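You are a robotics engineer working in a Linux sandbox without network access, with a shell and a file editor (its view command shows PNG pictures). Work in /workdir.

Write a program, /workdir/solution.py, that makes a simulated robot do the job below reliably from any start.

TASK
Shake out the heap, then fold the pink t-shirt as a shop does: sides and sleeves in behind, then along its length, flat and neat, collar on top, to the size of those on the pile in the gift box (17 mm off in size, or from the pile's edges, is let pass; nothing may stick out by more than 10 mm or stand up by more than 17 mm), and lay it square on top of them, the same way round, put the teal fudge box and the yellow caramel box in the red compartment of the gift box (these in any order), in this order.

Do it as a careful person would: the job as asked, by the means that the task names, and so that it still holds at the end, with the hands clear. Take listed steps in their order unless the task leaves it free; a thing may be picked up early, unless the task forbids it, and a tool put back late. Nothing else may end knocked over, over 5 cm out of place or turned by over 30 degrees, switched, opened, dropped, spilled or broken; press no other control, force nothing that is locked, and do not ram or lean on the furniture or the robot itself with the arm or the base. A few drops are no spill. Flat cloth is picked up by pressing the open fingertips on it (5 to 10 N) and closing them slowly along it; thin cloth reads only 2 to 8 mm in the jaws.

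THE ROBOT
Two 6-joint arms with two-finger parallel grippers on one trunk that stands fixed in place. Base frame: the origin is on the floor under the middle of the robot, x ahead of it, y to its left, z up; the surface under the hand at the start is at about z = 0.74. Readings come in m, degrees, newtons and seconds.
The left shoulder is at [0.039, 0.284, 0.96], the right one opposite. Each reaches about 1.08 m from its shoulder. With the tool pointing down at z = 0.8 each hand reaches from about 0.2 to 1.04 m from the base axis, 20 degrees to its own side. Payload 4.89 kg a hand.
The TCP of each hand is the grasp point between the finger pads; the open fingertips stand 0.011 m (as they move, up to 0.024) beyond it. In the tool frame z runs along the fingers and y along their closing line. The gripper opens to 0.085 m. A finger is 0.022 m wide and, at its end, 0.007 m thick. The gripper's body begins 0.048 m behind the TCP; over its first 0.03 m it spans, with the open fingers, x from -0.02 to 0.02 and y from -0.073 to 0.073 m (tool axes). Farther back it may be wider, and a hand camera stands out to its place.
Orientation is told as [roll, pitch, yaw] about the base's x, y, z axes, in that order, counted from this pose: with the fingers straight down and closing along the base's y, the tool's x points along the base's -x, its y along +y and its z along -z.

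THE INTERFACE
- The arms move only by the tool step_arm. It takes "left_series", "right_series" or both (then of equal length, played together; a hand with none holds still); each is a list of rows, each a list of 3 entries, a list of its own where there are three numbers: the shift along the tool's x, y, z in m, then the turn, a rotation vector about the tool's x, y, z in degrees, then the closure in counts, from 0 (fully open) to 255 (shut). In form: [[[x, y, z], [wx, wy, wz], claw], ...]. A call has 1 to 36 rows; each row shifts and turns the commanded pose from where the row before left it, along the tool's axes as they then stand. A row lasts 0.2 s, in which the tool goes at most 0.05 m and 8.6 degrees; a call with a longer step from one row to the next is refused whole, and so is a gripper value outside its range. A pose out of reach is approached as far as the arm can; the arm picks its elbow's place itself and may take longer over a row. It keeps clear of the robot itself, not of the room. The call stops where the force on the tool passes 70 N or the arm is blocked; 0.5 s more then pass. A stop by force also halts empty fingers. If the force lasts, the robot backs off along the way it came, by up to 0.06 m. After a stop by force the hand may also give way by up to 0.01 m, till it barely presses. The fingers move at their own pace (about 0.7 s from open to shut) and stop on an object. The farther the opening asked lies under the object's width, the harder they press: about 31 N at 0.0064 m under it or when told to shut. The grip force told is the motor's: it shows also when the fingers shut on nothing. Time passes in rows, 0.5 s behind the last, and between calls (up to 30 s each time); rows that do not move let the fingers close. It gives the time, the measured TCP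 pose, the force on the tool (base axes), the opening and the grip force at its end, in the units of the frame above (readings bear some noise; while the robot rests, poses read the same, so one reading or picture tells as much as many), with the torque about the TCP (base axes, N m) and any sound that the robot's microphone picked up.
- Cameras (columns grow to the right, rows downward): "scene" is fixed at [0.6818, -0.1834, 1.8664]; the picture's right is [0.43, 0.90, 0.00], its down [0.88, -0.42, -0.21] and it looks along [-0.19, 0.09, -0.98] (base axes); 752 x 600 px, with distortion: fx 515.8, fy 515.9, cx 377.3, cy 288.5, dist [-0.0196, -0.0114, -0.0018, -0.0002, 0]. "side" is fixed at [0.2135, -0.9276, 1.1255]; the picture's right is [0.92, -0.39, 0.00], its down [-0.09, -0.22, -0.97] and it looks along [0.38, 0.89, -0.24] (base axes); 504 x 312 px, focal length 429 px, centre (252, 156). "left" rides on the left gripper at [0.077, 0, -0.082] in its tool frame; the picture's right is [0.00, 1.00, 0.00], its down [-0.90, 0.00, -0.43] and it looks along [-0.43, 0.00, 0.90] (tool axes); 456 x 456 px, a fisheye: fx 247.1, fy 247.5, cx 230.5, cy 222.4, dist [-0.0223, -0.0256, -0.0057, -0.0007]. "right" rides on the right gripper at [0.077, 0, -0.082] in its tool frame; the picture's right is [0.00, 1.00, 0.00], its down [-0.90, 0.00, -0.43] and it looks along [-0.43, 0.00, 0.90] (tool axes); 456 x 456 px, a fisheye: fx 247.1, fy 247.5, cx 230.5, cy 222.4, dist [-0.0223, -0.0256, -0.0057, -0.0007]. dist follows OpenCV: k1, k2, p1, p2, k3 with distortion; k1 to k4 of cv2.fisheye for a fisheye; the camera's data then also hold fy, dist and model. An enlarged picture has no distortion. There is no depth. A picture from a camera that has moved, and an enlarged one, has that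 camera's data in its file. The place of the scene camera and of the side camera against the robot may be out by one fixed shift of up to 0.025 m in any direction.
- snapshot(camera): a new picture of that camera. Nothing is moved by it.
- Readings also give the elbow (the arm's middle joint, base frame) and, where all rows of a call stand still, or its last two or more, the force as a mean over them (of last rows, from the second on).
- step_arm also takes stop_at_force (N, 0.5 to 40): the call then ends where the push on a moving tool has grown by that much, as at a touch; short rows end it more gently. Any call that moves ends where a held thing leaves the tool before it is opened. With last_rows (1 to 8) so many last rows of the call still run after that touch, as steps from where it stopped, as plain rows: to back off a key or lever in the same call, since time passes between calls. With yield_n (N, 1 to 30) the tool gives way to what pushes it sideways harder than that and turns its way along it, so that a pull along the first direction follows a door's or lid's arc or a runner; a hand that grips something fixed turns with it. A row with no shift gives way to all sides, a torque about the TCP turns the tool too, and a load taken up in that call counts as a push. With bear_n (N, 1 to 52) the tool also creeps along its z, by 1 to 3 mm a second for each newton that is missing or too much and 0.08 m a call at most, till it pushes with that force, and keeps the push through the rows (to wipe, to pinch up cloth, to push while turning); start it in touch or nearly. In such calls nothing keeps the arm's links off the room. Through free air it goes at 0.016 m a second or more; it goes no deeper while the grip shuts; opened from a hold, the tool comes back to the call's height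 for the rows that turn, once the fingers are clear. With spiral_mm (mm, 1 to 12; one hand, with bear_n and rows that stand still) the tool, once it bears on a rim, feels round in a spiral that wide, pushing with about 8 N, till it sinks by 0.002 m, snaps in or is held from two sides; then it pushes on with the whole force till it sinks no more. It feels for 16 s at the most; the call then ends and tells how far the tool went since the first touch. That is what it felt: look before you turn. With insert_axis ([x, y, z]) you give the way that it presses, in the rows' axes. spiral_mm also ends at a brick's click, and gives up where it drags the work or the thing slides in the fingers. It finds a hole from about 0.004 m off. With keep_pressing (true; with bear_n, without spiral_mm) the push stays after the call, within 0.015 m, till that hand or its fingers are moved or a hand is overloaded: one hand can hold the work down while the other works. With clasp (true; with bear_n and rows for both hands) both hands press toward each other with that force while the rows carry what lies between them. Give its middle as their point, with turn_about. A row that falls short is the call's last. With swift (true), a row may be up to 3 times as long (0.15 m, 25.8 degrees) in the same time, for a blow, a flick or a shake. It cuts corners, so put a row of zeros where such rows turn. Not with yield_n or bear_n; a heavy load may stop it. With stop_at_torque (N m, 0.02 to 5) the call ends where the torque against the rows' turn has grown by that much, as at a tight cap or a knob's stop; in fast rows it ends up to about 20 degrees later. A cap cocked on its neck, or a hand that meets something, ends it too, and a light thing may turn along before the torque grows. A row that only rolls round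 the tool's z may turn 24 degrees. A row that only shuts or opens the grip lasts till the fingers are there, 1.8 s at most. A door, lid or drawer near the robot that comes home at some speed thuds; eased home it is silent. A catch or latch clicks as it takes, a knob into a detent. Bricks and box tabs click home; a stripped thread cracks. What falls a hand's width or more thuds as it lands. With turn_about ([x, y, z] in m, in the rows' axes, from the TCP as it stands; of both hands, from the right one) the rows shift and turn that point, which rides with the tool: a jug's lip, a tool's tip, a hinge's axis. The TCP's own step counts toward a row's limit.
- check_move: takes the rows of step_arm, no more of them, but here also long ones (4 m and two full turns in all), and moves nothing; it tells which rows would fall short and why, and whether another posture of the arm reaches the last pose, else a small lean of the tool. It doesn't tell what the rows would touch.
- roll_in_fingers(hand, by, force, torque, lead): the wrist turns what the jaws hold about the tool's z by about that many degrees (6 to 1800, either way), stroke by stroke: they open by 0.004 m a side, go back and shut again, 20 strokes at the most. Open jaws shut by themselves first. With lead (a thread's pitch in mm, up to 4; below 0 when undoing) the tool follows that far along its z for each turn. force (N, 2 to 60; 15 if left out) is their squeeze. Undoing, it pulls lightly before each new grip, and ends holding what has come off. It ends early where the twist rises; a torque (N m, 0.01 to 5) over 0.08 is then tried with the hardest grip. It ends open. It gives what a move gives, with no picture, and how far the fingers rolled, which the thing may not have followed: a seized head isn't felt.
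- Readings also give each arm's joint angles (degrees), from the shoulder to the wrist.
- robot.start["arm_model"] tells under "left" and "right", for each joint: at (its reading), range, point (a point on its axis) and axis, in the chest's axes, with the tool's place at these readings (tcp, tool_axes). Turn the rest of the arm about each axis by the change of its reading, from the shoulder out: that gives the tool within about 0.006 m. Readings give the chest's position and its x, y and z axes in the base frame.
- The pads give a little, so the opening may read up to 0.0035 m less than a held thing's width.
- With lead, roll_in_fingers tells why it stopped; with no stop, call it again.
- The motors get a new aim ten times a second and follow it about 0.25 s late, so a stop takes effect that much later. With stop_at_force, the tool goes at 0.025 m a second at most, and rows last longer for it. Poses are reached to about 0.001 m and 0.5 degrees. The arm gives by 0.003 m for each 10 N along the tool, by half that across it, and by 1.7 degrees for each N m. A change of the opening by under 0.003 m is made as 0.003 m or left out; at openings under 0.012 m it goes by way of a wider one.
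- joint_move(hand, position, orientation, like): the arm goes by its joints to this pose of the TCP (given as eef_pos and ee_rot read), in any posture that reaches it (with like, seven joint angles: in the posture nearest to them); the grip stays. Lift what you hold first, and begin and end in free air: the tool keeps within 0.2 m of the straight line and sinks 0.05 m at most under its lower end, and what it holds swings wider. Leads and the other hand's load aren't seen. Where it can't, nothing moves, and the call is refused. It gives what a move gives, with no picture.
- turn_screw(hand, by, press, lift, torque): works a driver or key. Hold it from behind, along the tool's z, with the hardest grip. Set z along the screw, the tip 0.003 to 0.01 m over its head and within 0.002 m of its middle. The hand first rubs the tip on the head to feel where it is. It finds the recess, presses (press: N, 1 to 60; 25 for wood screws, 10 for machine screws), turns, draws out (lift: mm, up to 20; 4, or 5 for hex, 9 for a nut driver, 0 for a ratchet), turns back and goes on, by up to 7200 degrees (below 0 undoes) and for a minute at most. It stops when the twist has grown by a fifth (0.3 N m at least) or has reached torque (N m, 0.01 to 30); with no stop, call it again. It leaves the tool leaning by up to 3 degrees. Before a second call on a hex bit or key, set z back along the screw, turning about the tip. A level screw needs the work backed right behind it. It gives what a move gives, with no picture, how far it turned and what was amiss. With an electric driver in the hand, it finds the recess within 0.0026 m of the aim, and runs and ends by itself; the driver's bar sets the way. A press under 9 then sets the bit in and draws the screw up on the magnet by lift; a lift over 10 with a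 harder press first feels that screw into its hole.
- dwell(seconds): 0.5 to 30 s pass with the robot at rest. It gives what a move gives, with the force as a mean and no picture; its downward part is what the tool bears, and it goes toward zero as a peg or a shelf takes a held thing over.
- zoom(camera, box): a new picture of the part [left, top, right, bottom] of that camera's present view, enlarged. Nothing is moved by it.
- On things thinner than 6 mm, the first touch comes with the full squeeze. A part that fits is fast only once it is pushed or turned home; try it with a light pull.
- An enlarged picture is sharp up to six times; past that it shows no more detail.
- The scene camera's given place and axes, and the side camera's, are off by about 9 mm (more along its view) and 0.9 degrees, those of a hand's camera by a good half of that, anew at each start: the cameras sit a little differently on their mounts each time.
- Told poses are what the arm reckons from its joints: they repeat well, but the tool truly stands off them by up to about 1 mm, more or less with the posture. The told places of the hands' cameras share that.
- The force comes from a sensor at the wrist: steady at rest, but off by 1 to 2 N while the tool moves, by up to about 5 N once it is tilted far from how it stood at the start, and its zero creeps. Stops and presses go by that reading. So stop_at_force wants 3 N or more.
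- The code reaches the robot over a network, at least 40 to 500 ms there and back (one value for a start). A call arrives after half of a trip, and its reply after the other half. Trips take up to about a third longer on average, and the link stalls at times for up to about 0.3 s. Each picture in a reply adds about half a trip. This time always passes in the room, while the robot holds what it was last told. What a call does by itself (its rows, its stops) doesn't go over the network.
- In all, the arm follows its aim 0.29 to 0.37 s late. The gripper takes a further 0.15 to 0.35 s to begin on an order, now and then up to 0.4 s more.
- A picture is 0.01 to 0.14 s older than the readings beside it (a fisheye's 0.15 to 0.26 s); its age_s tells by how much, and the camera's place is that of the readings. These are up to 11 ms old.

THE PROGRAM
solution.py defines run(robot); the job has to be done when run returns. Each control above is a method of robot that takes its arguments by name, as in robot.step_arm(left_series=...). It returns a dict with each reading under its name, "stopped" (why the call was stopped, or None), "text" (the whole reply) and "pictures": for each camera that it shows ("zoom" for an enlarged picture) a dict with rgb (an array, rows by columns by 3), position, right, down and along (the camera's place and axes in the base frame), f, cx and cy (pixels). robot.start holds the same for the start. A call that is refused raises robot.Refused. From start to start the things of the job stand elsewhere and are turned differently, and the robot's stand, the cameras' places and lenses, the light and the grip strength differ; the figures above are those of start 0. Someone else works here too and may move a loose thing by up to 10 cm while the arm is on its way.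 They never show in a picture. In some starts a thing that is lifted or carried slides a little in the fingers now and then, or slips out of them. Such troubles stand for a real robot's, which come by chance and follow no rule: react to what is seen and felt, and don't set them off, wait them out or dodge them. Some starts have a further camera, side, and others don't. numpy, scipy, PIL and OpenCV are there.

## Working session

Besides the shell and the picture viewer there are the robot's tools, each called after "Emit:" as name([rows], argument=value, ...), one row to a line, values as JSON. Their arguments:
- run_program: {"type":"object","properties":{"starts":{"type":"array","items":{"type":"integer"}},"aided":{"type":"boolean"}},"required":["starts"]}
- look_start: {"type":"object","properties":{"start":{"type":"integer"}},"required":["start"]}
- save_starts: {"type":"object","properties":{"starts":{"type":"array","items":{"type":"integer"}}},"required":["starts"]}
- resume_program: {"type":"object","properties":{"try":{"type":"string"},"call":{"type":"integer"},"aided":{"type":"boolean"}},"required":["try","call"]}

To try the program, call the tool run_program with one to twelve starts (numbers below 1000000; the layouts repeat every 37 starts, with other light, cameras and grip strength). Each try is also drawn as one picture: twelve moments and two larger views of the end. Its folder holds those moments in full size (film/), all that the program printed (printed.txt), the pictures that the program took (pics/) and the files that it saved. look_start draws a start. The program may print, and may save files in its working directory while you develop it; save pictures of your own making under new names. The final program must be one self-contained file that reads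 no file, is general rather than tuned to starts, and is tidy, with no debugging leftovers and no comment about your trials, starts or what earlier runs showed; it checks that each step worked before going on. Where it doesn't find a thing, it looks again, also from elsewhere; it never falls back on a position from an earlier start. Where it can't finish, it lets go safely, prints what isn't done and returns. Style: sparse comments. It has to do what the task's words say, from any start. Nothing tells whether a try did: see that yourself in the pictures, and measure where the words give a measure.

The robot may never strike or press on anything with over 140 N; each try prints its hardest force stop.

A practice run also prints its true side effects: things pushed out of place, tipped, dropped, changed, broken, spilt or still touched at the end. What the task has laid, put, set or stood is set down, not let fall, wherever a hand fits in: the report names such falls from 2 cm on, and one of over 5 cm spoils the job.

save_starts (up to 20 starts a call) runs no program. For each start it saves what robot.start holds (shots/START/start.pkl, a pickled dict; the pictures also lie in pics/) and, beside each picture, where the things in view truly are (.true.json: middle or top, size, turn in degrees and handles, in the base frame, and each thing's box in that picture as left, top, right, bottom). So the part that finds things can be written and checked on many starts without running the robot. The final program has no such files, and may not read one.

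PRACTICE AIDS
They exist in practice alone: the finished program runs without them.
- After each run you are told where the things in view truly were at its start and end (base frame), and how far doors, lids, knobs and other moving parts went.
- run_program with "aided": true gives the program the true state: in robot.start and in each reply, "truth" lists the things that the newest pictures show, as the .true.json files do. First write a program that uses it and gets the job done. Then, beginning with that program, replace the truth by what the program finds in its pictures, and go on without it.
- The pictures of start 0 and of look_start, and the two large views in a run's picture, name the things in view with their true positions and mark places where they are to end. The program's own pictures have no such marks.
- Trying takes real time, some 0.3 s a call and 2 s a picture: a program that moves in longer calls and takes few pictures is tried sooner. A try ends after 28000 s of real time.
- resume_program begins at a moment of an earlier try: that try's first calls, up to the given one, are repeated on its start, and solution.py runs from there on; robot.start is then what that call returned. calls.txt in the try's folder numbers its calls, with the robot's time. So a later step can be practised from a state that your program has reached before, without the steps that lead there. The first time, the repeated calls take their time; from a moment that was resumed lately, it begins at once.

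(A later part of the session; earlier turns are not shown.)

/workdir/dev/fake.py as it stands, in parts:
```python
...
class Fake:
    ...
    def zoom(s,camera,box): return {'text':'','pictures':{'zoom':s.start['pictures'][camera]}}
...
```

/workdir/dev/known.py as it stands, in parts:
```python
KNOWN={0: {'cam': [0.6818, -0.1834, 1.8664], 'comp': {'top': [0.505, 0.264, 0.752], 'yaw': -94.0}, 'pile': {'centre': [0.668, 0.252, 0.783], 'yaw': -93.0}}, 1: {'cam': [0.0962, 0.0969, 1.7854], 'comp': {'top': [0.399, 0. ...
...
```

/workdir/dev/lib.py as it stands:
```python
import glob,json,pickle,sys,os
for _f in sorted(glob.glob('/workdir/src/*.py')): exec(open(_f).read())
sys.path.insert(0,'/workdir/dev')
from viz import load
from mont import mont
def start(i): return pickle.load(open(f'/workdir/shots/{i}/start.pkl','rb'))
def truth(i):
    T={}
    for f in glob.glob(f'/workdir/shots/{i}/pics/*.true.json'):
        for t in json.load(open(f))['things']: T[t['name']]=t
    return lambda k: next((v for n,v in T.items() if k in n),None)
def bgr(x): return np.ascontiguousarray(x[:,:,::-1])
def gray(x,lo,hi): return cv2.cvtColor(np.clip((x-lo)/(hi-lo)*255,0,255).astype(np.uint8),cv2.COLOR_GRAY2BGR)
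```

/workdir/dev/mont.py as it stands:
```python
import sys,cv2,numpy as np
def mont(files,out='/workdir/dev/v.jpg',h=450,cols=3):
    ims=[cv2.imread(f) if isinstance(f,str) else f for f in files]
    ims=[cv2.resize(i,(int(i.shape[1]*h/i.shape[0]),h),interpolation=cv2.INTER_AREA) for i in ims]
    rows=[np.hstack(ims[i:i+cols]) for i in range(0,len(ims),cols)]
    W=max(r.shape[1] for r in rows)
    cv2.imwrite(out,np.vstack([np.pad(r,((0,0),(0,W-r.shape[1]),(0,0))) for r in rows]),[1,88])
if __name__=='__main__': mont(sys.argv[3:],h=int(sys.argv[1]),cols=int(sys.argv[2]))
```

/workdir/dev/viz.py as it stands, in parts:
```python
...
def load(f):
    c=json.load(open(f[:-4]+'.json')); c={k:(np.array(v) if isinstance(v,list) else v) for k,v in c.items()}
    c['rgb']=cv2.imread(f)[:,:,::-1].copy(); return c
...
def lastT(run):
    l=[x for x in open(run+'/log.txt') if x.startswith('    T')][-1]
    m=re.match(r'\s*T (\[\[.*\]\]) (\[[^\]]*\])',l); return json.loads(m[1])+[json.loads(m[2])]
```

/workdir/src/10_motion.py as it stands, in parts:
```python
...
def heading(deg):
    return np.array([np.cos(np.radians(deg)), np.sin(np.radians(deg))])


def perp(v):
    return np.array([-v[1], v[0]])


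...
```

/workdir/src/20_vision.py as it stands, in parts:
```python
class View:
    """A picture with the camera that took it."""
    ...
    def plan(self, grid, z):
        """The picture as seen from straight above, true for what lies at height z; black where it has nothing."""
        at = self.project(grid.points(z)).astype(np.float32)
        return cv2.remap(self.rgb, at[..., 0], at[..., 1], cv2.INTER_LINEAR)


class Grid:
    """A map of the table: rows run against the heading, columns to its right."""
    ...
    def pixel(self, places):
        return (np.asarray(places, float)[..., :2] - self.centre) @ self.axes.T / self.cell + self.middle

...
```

Emit:
run_program(starts=[1,7,5,9,19,11], aided=true)

```text
start 1: the program ran to its end; ended at 139 s after 75 calls; force stops 0; side effects: none; picture: runs/011_start1/film.png
truly, at the start (base frame, m): pink t-shirt middle [0.726, -0.335, 0.772], its own corners (two of the hem, then the upper outer ends) [[0.715, -0.414, 0.741], [0.722, -0.341, 0.741], [0.833, -0.307, 0.741], [0.64, -0.373, 0.741]], the middle of its top edge [0.766, -0.258, 0.745], 21% lying open; teal fudge box middle [0.318, 0.33, 0.76], turned -87.0 degrees; red compartment of the gift box top [0.399, 0.274, 0.752], turned -87.0 degrees; yellow caramel box middle [0.324, 0.21, 0.76], turned -87.0 degrees; folded white t-shirt middle [0.562, 0.281, 0.783], turned -87.0 degrees; folded red t-shirt middle [0.571, 0.285, 0.762], turned -87.0 degrees; brown gift box middle [0.535, 0.281, 0.762], turned -87.0 degrees; present board middle [0.503, 0.279, 0.744], turned -87.0 degrees
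truly, at the end (base frame, m): pink t-shirt middle [0.573, 0.278, 0.81], its own corners (two of the hem, then the upper outer ends) [[0.529, 0.312, 0.828], [0.527, 0.254, 0.841], [0.637, 0.318, 0.816], [0.628, 0.247, 0.802]], the middle of its top edge [0.591, 0.218, 0.795], 26% lying open; teal fudge box middle [0.318, 0.329, 0.76], turned -87.0 degrees; red compartment of the gift box top [0.399, 0.275, 0.752], turned -87.0 degrees; yellow caramel box middle [0.324, 0.209, 0.76], turned -87.0 degrees; folded white t-shirt middle [0.566, 0.254, 0.783], turned -85.0 degrees; folded red t-shirt middle [0.57, 0.262, 0.762], turned -85.0 degrees; brown gift box middle [0.535, 0.282, 0.762], turned -87.0 degrees; present board middle [0.503, 0.279, 0.744], turned -87.0 degrees

start 7: the program ran to its end; ended at 136 s after 75 calls; force stops 0; side effects: none; picture: runs/011_start7/film.png
truly, at the start (base frame, m): pink t-shirt middle [0.742, -0.312, 0.772], its own corners (two of the hem, then the upper outer ends) [[0.726, -0.389, 0.741], [0.737, -0.317, 0.741], [0.85, -0.29, 0.741], [0.653, -0.345, 0.741]], the middle of its top edge [0.785, -0.237, 0.745], 21% lying open; teal fudge box middle [0.383, 0.39, 0.76], turned -93.0 degrees; red compartment of the gift box top [0.459, 0.327, 0.752], turned -93.0 degrees; yellow caramel box middle [0.378, 0.27, 0.76], turned -93.0 degrees; folded white t-shirt middle [0.622, 0.318, 0.783], turned -92.0 degrees; folded red t-shirt middle [0.628, 0.317, 0.762], turned -93.0 degrees; brown gift box middle [0.595, 0.321, 0.762], turned -93.0 degrees; present board middle [0.562, 0.322, 0.744], turned -93.0 degrees
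truly, at the end (base frame, m): pink t-shirt middle [0.645, 0.297, 0.803], its own corners (two of the hem, then the upper outer ends) [[0.688, 0.361, 0.797], [0.494, 0.405, 0.778], [0.674, 0.305, 0.821], [0.72, 0.274, 0.795]], the middle of its top edge [0.746, 0.197, 0.778], 37% lying open; teal fudge box middle [0.383, 0.39, 0.76], turned -93.0 degrees; red compartment of the gift box top [0.459, 0.327, 0.752], turned -93.0 degrees; yellow caramel box middle [0.378, 0.27, 0.76], turned -93.0 degrees; folded white t-shirt middle [0.622, 0.318, 0.783], turned -92.0 degrees; folded red t-shirt middle [0.628, 0.317, 0.762], turned -93.0 degrees; brown gift box middle [0.595, 0.321, 0.762], turned -93.0 degrees; present board middle [0.562, 0.322, 0.744], turned -93.0 degrees

start 5: the program ran to its end; ended at 194 s after 96 calls; force stops 0; side effects: none; picture: runs/011_start5/film.png
truly, at the start (base frame, m): pink t-shirt middle [0.696, -0.32, 0.772], its own corners (two of the hem, then the upper outer ends) [[0.73, -0.391, 0.741], [0.695, -0.327, 0.741], [0.769, -0.237, 0.741], [0.646, -0.399, 0.741]], the middle of its top edge [0.686, -0.234, 0.745], 21% lying open; teal fudge box middle [0.335, 0.329, 0.76], turned -97.0 degrees; red compartment of the gift box top [0.406, 0.26, 0.752], turned -97.0 degrees; yellow caramel box middle [0.32, 0.254, 0.76], turned -177.0 degrees; folded white t-shirt middle [0.567, 0.239, 0.783], turned -97.0 degrees; folded red t-shirt middle [0.573, 0.233, 0.762], turned -98.0 degrees; brown gift box middle [0.541, 0.243, 0.762], turned -97.0 degrees; present board middle [0.508, 0.247, 0.744], turned -97.0 degrees
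truly, at the end (base frame, m): pink t-shirt middle [0.555, 0.237, 0.806], its own corners (two of the hem, then the upper outer ends) [[0.614, 0.327, 0.774], [0.589, 0.213, 0.795], [0.604, 0.262, 0.808], [0.584, 0.209, 0.811]], the middle of its top edge [0.694, 0.227, 0.782], 35% lying open; teal fudge box middle [0.335, 0.329, 0.76], turned -97.0 degrees; red compartment of the gift box top [0.406, 0.26, 0.752], turned -97.0 degrees; yellow caramel box middle [0.32, 0.254, 0.76], turned -177.0 degrees; folded white t-shirt middle [0.567, 0.239, 0.783], turned -97.0 degrees; folded red t-shirt middle [0.573, 0.233, 0.762], turned -98.0 degrees; brown gift box middle [0.541, 0.243, 0.762], turned -97.0 degrees; present board middle [0.508, 0.247, 0.744], turned -97.0 degrees

start 9: the program ran to its end; ended at 172 s after 83 calls; force stops 0; side effects: none; picture: runs/011_start9/film.png
truly, at the start (base frame, m): pink t-shirt middle [0.735, -0.347, 0.772], its own corners (two of the hem, then the upper outer ends) [[0.708, -0.422, 0.741], [0.729, -0.352, 0.741], [0.845, -0.339, 0.741], [0.642, -0.368, 0.741]], the middle of its top edge [0.788, -0.278, 0.745], 21% lying open; teal fudge box middle [0.382, 0.319, 0.76], turned -93.0 degrees; red compartment of the gift box top [0.457, 0.255, 0.752], turned -93.0 degrees; yellow caramel box middle [0.364, 0.178, 0.76], turned 16.0 degrees; folded white t-shirt middle [0.62, 0.245, 0.783], turned -93.0 degrees; folded red t-shirt middle [0.626, 0.243, 0.762], turned -93.0 degrees; brown gift box middle [0.593, 0.247, 0.762], turned -93.0 degrees; present board middle [0.561, 0.249, 0.744], turned -93.0 degrees
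truly, at the end (base frame, m): pink t-shirt middle [0.596, 0.248, 0.81], its own corners (two of the hem, then the upper outer ends) [[0.64, 0.283, 0.796], [0.629, 0.196, 0.799], [0.648, 0.296, 0.813], [0.632, 0.183, 0.796]], the middle of its top edge [0.745, 0.249, 0.792], 30% lying open; teal fudge box middle [0.382, 0.319, 0.76], turned -93.0 degrees; red compartment of the gift box top [0.457, 0.255, 0.752], turned -93.0 degrees; yellow caramel box middle [0.364, 0.178, 0.76], turned 16.0 degrees; folded white t-shirt middle [0.62, 0.245, 0.783], turned -93.0 degrees; folded red t-shirt middle [0.626, 0.243, 0.762], turned -93.0 degrees; brown gift box middle [0.593, 0.247, 0.762], turned -93.0 degrees; present board middle [0.561, 0.249, 0.744], turned -93.0 degrees

start 19: the program ran to its end; ended at 168 s after 96 calls; force stops 0; side effects: none; picture: runs/011_start19/film.png
truly, at the start (base frame, m): pink t-shirt middle [0.718, -0.335, 0.772], its own corners (two of the hem, then the upper outer ends) [[0.749, -0.408, 0.741], [0.717, -0.343, 0.741], [0.794, -0.256, 0.741], [0.664, -0.413, 0.741]], the middle of its top edge [0.711, -0.249, 0.745], 21% lying open; teal fudge box middle [0.331, 0.388, 0.76], turned -96.0 degrees; red compartment of the gift box top [0.403, 0.321, 0.752], turned -96.0 degrees; yellow caramel box middle [0.318, 0.269, 0.76], turned -96.0 degrees; folded white t-shirt middle [0.565, 0.303, 0.783], turned -95.0 degrees; folded red t-shirt middle [0.57, 0.298, 0.762], turned -96.0 degrees; brown gift box middle [0.538, 0.307, 0.762], turned -96.0 degrees; present board middle [0.505, 0.31, 0.744], turned -96.0 degrees
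truly, at the end (base frame, m): pink t-shirt middle [0.552, 0.299, 0.805], its own corners (two of the hem, then the upper outer ends) [[0.586, 0.409, 0.754], [0.579, 0.255, 0.797], [0.62, 0.313, 0.806], [0.598, 0.27, 0.796]], the middle of its top edge [0.689, 0.288, 0.774], 34% lying open; teal fudge box middle [0.331, 0.388, 0.76], turned -96.0 degrees; red compartment of the gift box top [0.402, 0.321, 0.752], turned -96.0 degrees; yellow caramel box middle [0.318, 0.269, 0.76], turned -96.0 degrees; folded white t-shirt middle [0.565, 0.303, 0.783], turned -95.0 degrees; folded red t-shirt middle [0.57, 0.298, 0.762], turned -96.0 degrees; brown gift box middle [0.538, 0.307, 0.762], turned -96.0 degrees; present board middle [0.505, 0.31, 0.744], turned -96.0 degrees

start 11: the program ran to its end; ended at 56 s after 27 calls; force stops 0; side effects: none; picture: runs/011_start11/film.png
truly, at the start (base frame, m): pink t-shirt middle [0.659, -0.303, 0.772], its own corners (two of the hem, then the upper outer ends) [[0.642, -0.38, 0.741], [0.654, -0.308, 0.741], [0.767, -0.282, 0.741], [0.57, -0.334, 0.741]], the middle of its top edge [0.704, -0.228, 0.745], 21% lying open; teal fudge box middle [0.317, 0.307, 0.76], turned -86.0 degrees; red compartment of the gift box top [0.399, 0.253, 0.752], turned -86.0 degrees; yellow caramel box middle [0.325, 0.188, 0.76], turned -86.0 degrees; folded white t-shirt middle [0.562, 0.262, 0.783], turned -86.0 degrees; folded red t-shirt middle [0.57, 0.266, 0.762], turned -87.0 degrees; brown gift box middle [0.535, 0.262, 0.762], turned -86.0 degrees; present board middle [0.502, 0.26, 0.744], turned -86.0 degrees
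truly, at the end (base frame, m): pink t-shirt middle [0.661, -0.199, 0.743], its own corners (two of the hem, then the upper outer ends) [[0.86, -0.025, 0.742], [0.878, -0.336, 0.743], [0.567, -0.44, 0.746], [0.54, 0.032, 0.755]], the middle of its top edge [0.466, -0.216, 0.742], 95% lying open; teal fudge box middle [0.317, 0.307, 0.76], turned -86.0 degrees; red compartment of the gift box top [0.399, 0.253, 0.752], turned -86.0 degrees; yellow caramel box middle [0.325, 0.188, 0.76], turned -86.0 degrees; folded white t-shirt middle [0.562, 0.262, 0.783], turned -86.0 degrees; brown gift box middle [0.535, 0.262, 0.762], turned -86.0 degrees; folded red t-shirt middle [0.57, 0.266, 0.762], turned -87.0 degrees; present board middle [0.502, 0.26, 0.744], turned -86.0 degrees
```

```bash
cd /workdir; ls -d runs/011*; ls runs/011_start1
```

```text
runs/011_start1
runs/011_start11
runs/011_start19
runs/011_start5
runs/011_start7
runs/011_start9
calls.txt
film
film.png
log.txt
pics
plan_a.png
plan_b.png
plan_c.png
plan_d.png
plan_e.png
plan_f.png
printed.txt
scene_017.png
scene_027.png
scene_033.png
scene_037.png
scene_043.png
scene_047.png
scene_053.png
scene_057.png
scene_063.png
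scene_066.png
scene_069.png
scene_073.png
side_018.png
side_028.png
side_034.png
side_038.png
side_044.png
side_048.png
side_054.png
side_058.png
side_064.png
side_067.png
side_070.png
side_074.png
solution.py
```

```bash
cd /workdir; python3 dev/mont.py 330 6 $(for i in 1 7 5 9 19; do for k in a b c d e f; do echo runs/011_start$i/plan_$k.png; done; done) runs/011_start11/plan_*.png runs/011_start5/plan_d2.png runs/011_start19/plan_d2.png runs/011_start*/plan_b?*.png
```

```text
(no output)
```

View /workdir/dev/v.jpg

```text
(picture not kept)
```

```bash
cd /workdir; for i in 1 7 5 9 19 11; do echo == $i; grep -vE "gap|snapshot|  T |zoom" runs/011_start$i/log.txt | awk '/bear_n/{printf "%s %s %s | ",$1,$4$5,$NF; n=2; next} n>0&&/^     (left|right)/{printf "%s z=%s op=%s F=%s ; ",$1,$4,$(NF-1),$NF; n--; next} {if(n>=0&&n<3&&p){}; n=0} /^(flat|width|L |bundle|hem|sleeve|span|     >)/{print substr($0,1,230)}'; done
```

```text
== 1
[3] {'bear_n':7} t=5.7 | right z=0.7663] op=0.0023 F=26.6 ; [11] {'bear_n':7} t=26.4 | left z=0.7658] op=0.0032 F=26.7 ;      > stopped in row 2 (right hand): the force on the tool changed by as much as was asked; the commanded pose now lies on the row's line, as far along as the tool got
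span 0.4866479118576553
hem [ 0.42541979 -0.03904631] [ 0.45877764 -0.35072765] 0.31346132137793337
[22] {'bear_n':7} t=49.4 | left z=0.7656] op=0.0032 F=26.6 ; right z=0.766] op=0.0032 F=26.8 ; flat [0.36700564 0.10108858] [0.6818922  0.13060892] 0.3162672920173695 L 0.421570625116226 fits [array([-0.06599484,  0.15142231]), array([-0.02601344, -0.16822691])] tips [-0.30736659  0.25284783] [-0.31460098 -0.23927071]
[32] {'bear_n':7} t=74.2 | left z=0.7667] op=0.0052 F=5.6 ; right z=0.766] op=0.0052 F=7.2 ; [42] {'bear_n':7} t=88.1 | left z=0.7677] op=0.004 F=26.6 ; right z=0.7662] op=0.0029 F=26.6 ; width at -0.02 -0.083 0.1
width at -0.1 -0.085 0.101
width at -0.2 -0.083 0.098
width at -0.3 -0.082 0.095
width at -0.38 -0.077 0.091
L 0.44798986299811844 0.029356302670527176
[52] {'bear_n':10} t=103.5 | left z=0.7892] op=0.0 F=21.9 ; right z=0.7892] op=0.0 F=15.5 ;      > the left forearm leant on something, up to 4 N
     > right hand out of reach, approached as far as the arm can: row 16 (row 16: joint 6 at its end (1 is at the shoulder); short by 0.044 m and 1.0 degrees)
bundle [-0.41179498 -0.08605698] [-0.0495856   0.09330994] fold end -0.0860569784736222 0.09216428298582825
[62] {'bear_n':10} t=122.3 | left z=0.7693] op=0.0068 F=16.6 ; right z=0.7689] op=0.0044 F=26.9 ; == 7
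[3] {'bear_n':7} t=4.8 | right z=0.7669] op=0.0027 F=23.8 ; [11] {'bear_n':7} t=23.1 | left z=0.7661] op=0.0032 F=23.5 ;      > stopped in row 2 (left hand): the force on the tool changed by as much as was asked; the commanded pose now lies on the row's line, as far along as the tool got
span 0.4818954545245381
hem [0.46537798 0.00923071] [ 0.46749552 -0.29429609] 0.3035341825890454
[22] {'bear_n':7} t=50.1 | left z=0.7659] op=0.0063 F=6.1 ; right z=0.7662] op=0.0053 F=15.1 ; flat [0.41982999 0.15281128] [0.73171642 0.14247424] 0.31205768697470027 L 0.41103938583633787 fits [array([0.00328329, 0.15852227]), array([ 0.01462   , -0.15721971])] tips [-0.29709891  0.20575042] [-0.26114402 -0.21301831]
[32] {'bear_n':7} t=70.3 | left z=0.7676] op=0.0044 F=23.8 ; right z=0.7664] op=0.0036 F=23.5 ; [42] {'bear_n':7} t=86.4 | left z=0.7672] op=0.0023 F=24.2 ; right z=0.7674] op=0.0044 F=8.3 ; width at -0.02 -0.087 0.092
width at -0.1 -0.104 0.094
width at -0.2 -0.103 0.093
width at -0.3 -0.104 0.086
width at -0.38 -0.086 0.077
L 0.43138025880842634 0.03075774911831319
[52] {'bear_n':10} t=102.5 | left z=0.7709] op=0.0048 F=23.9 ; right z=0.7676] op=0.0 F=17.7 ;      > right hand out of reach, approached as far as the arm can: row 15 (row 15: joint 6 at its end (1 is at the shoulder); short by 0.046 m and 4.0 degrees)
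bundle [-0.37716116 -0.09165483] [-0.10844916  0.09829791] fold end -0.08777041985126598 0.09632558410475066
[62] {'bear_n':15} t=119.7 | left z=0.7673] op=0.0044 F=23.6 ; right z=0.7693] op=0.0057 F=24.1 ; == 5
[3] {'bear_n':7} t=5.9 | right z=0.7677] op=0.0028 F=35.8 ; [11] {'bear_n':7} t=25.9 | left z=0.7669] op=0.0025 F=36.0 ;      > stopped in row 2 (right hand): the force on the tool changed by as much as was asked; the commanded pose now lies on the row's line, as far along as the tool got
span 0.48796131850374186
hem [ 0.39294747 -0.06785306] [ 0.36310834 -0.37651733] 0.31010320862577356
[22] {'bear_n':7} t=52.7 | left z=0.7672] op=0.0036 F=11.4 ; right z=0.7667] op=0.0039 F=9.2 ; flat [0.36360325 0.07881635] [0.67017814 0.04016618] 0.30900161811874066 L 0.38863874154038947 fits [array([-0.04984403,  0.15092411]), array([ 0.02731018, -0.15409908])] tips [-0.28224771  0.23058779] [-0.24086282 -0.19728052]
sleeve in 0.1983942276845388 [[0.352, 0.057, 0.755], [0.66, 0.017, 0.75], [0.67, -0.196, 0.75], [0.239, -0.202, 0.732]]
[32] {'bear_n':4} t=72.6 | right z=0.7727] op=0.0031 F=35.8 ; [40] {'bear_n':7} t=89.6 | left z=0.7685] op=0.0025 F=35.9 ; right z=0.7683] op=0.0045 F=11.2 ; [50] {'bear_n':7} t=111.2 | left z=0.7687] op=0.0064 F=20.6 ; right z=0.7666] op=0.0039 F=8.5 ; width at -0.02 -0.069 0.142
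width at -0.1 -0.081 0.111
width at -0.2 -0.084 0.096
width at -0.3 -0.1 0.089
width at -0.38 -0.098 0.075
L 0.3952469939576964 -0.00248212185169819
[73] {'bear_n':10} t=155.9 | left z=0.7685] op=0.0059 F=15.9 ; right z=0.769] op=0.002 F=35.1 ;      > right hand out of reach, approached as far as the arm can: row 8 (row 8: joint 6 at its end (1 is at the shoulder); short by 0.034 m and 4.0 degrees)
bundle [-0.39229622 -0.09910561] [-0.14981485  0.13988452] fold end -0.08670005212607222 0.12555319484648367
[83] {'bear_n':15} t=173.9 | left z=0.7715] op=0.0073 F=25.1 ; right z=0.7729] op=0.0056 F=35.9 ; == 9
[3] {'bear_n':7} t=6.2 | right z=0.7667] op=0.0024 F=42.8 ; [11] {'bear_n':7} t=29.2 | left z=0.7663] op=0.0032 F=13.5 ;      > stopped in row 2 (right hand): the force on the tool changed by as much as was asked; the commanded pose now lies on the row's line, as far along as the tool got
span 0.4827836395840105
hem [ 0.45801848 -0.06949802] [ 0.45766774 -0.38190781] 0.3124099870362662
[22] {'bear_n':7} t=57.4 | left z=0.7664] op=0.004 F=11.8 ; right z=0.7659] op=0.0028 F=43.2 ; flat [0.41766873 0.09684169] [0.71420937 0.08029928] 0.29700168349691225 L 0.43035109597585325 fits [array([-0.02537169,  0.15021509]), array([ 0.02330999, -0.15655083])] tips [-0.34316304  0.19634569] [-0.3236783  -0.24459121]
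[32] {'bear_n':7} t=81.8 | left z=0.7666] op=0.0044 F=16.0 ; right z=0.766] op=0.0036 F=11.5 ; sleeve in 0.19517733166402396 [[0.436, 0.099, 0.762], [0.627, 0.088, 0.767], [0.503, -0.214, 0.753], [0.402, -0.251, 0.758]]
[42] {'bear_n':4} t=98.3 | right z=0.771] op=0.0032 F=42.4 ; [50] {'bear_n':7} t=115.2 | left z=0.7662] op=0.0036 F=14.5 ; right z=0.7674] op=0.0028 F=42.5 ; width at -0.02 -0.068 0.094
width at -0.1 -0.074 0.095
width at -0.2 -0.075 0.099
width at -0.3 -0.071 0.102
width at -0.38 -0.064 0.102
L 0.44667463588627676 0.0182788630363522
[60] {'bear_n':10} t=134.4 | left z=0.7691] op=0.0036 F=42.9 ; right z=0.7674] op=0.002 F=42.2 ;      > right hand out of reach, approached as far as the arm can: row 12 (row 12: joint 6 at its end (1 is at the shoulder); short by 0.011 m and 1.0 degrees)
bundle [-0.40791559 -0.07359029] [-0.15898836  0.10415732] fold end -0.07359028643027411 0.10157513867713769
[70] {'bear_n':10} t=152.6 | left z=0.7709] op=0.008 F=34.1 ; right z=0.7723] op=0.0084 F=41.6 ; == 19
[3] {'bear_n':7} t=5.2 | right z=0.7672] op=0.0024 F=41.1 ; [11] {'bear_n':7} t=25.7 | left z=0.766] op=0.0024 F=40.7 ;      > stopped in row 2 (right hand): the force on the tool changed by as much as was asked; the commanded pose now lies on the row's line, as far along as the tool got
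span 0.478344124059828
hem [ 0.38394608 -0.00378754] [ 0.37472984 -0.31150992] 0.3078603579547065
[22] {'bear_n':7} t=52.6 | left z=0.766] op=0.0035 F=41.1 ; right z=0.7664] op=0.0045 F=10.3 ; flat [0.35455828 0.14711096] [0.66516269 0.11748164] 0.31201442274356483 L 0.40322174498643937 fits [array([0.02273869, 0.15687023]), array([ 0.04572177, -0.15884589])] tips [-0.30755309  0.20396653] [-0.24150807 -0.20768751]
sleeve in 0.19831665790994643 [[0.355, 0.126, 0.748], [0.664, 0.095, 0.746], [0.685, -0.133, 0.75], [0.288, -0.152, 0.741]]
[32] {'bear_n':4} t=69.7 | right z=0.7703] op=0.0016 F=41.0 ; [40] {'bear_n':7} t=84.9 | left z=0.7675] op=0.0051 F=27.6 ; right z=0.7663] op=0.0048 F=12.1 ; [50] {'bear_n':7} t=98.8 | left z=0.7678] op=0.004 F=40.2 ; right z=0.7673] op=0.0029 F=41.0 ; width at -0.02 -0.089 0.102
width at -0.1 -0.093 0.098
width at -0.2 -0.093 0.094
width at -0.3 -0.094 0.092
width at -0.38 -0.093 0.089
L 0.4199121480247299 0.009989166855460977
[73] {'bear_n':10} t=137.6 | left z=0.7689] op=0.0035 F=40.9 ; right z=0.7724] op=0.0016 F=41.4 ;      > right hand out of reach, approached as far as the arm can: row 13 (row 13: joint 6 at its end (1 is at the shoulder); short by 0.007 m and 1.0 degrees)
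bundle [-0.39937985 -0.09803733] [-0.13851658  0.12391595] fold end -0.09653006464796494 0.1146353657862485
[83] {'bear_n':10} t=153.0 | left z=0.7731] op=0.0067 F=41.0 ; right z=0.7722] op=0.0067 F=26.7 ; == 11
[3] {'bear_n':7} t=5.0 | right z=0.7677] op=0.0029 F=33.8 ; [11] {'bear_n':7} t=24.5 | left z=0.7665] op=0.0029 F=34.0 ;      > stopped in row 2 (right hand): the force on the tool changed by as much as was asked; the commanded pose now lies on the row's line, as far along as the tool got
span 0.4754727069282956
hem [ 0.65946085 -0.04555844] [ 0.66505458 -0.35492184] 0.3094139621930464
[22] {'bear_n':7} t=48.5 | left z=0.7665] op=0.0032 F=34.0 ; right z=0.7669] op=0.0032 F=33.7 ; 
```

```bash
cd /workdir; python3 dev/mont.py 400 3 $(ls runs/011_start9/side_*.png | tail -9) $(ls runs/011_start19/side_*.png | tail -6)
```

```text
(no output)
```

View /workdir/dev/v.jpg

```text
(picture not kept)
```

```bash
cd /workdir; cat > /tmp/a.py <<'EOF'
exec(open('/workdir/dev/lib.py').read())
exec(open('/workdir/dev/known.py').read())
import re
ims=[]
for i in (1,7,5,9,19,11):
    zs=sorted(glob.glob(f'runs/011_start{i}/pics/*zoom.png'))[:2]
    cp=KNOWN[i]['comp']; a=cp['yaw']+90; f=heading(a); l=perp(f); bc=np.array(cp['top'][:2])+0.104*f
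    Ts=[x for x in open(f'runs/011_start{i}/log.txt')]; k=[j for j,x in enumerate(Ts) if x.startswith('[8]')][0]
    line=[x for x in Ts[:k+2] if x.startswith('    T')][-1]; m=re.match(r'\s*T (\[\[.*\]\]) (\[[^\]]*\])',line); pts=json.loads(m[1])+[json.loads(m[2])]
    for z in zs:
        v=View(load(z)); g=Grid(bc+0.04*f-0.47*l,(0.16,0.3),0.0007,a); im=bgr(v.plan(g,0.748))
        for j,p in enumerate(pts): u=tuple(int(x) for x in g.pixel(p)); cv2.circle(im,u,4,(255,0,0),1); cv2.putText(im,str(j),u,0,0.6,(255,0,0),1)
        ims.append(im)
mont(ims,h=330,cols=2)
EOF
python3 /tmp/a.py
```

```text
(no output)
```

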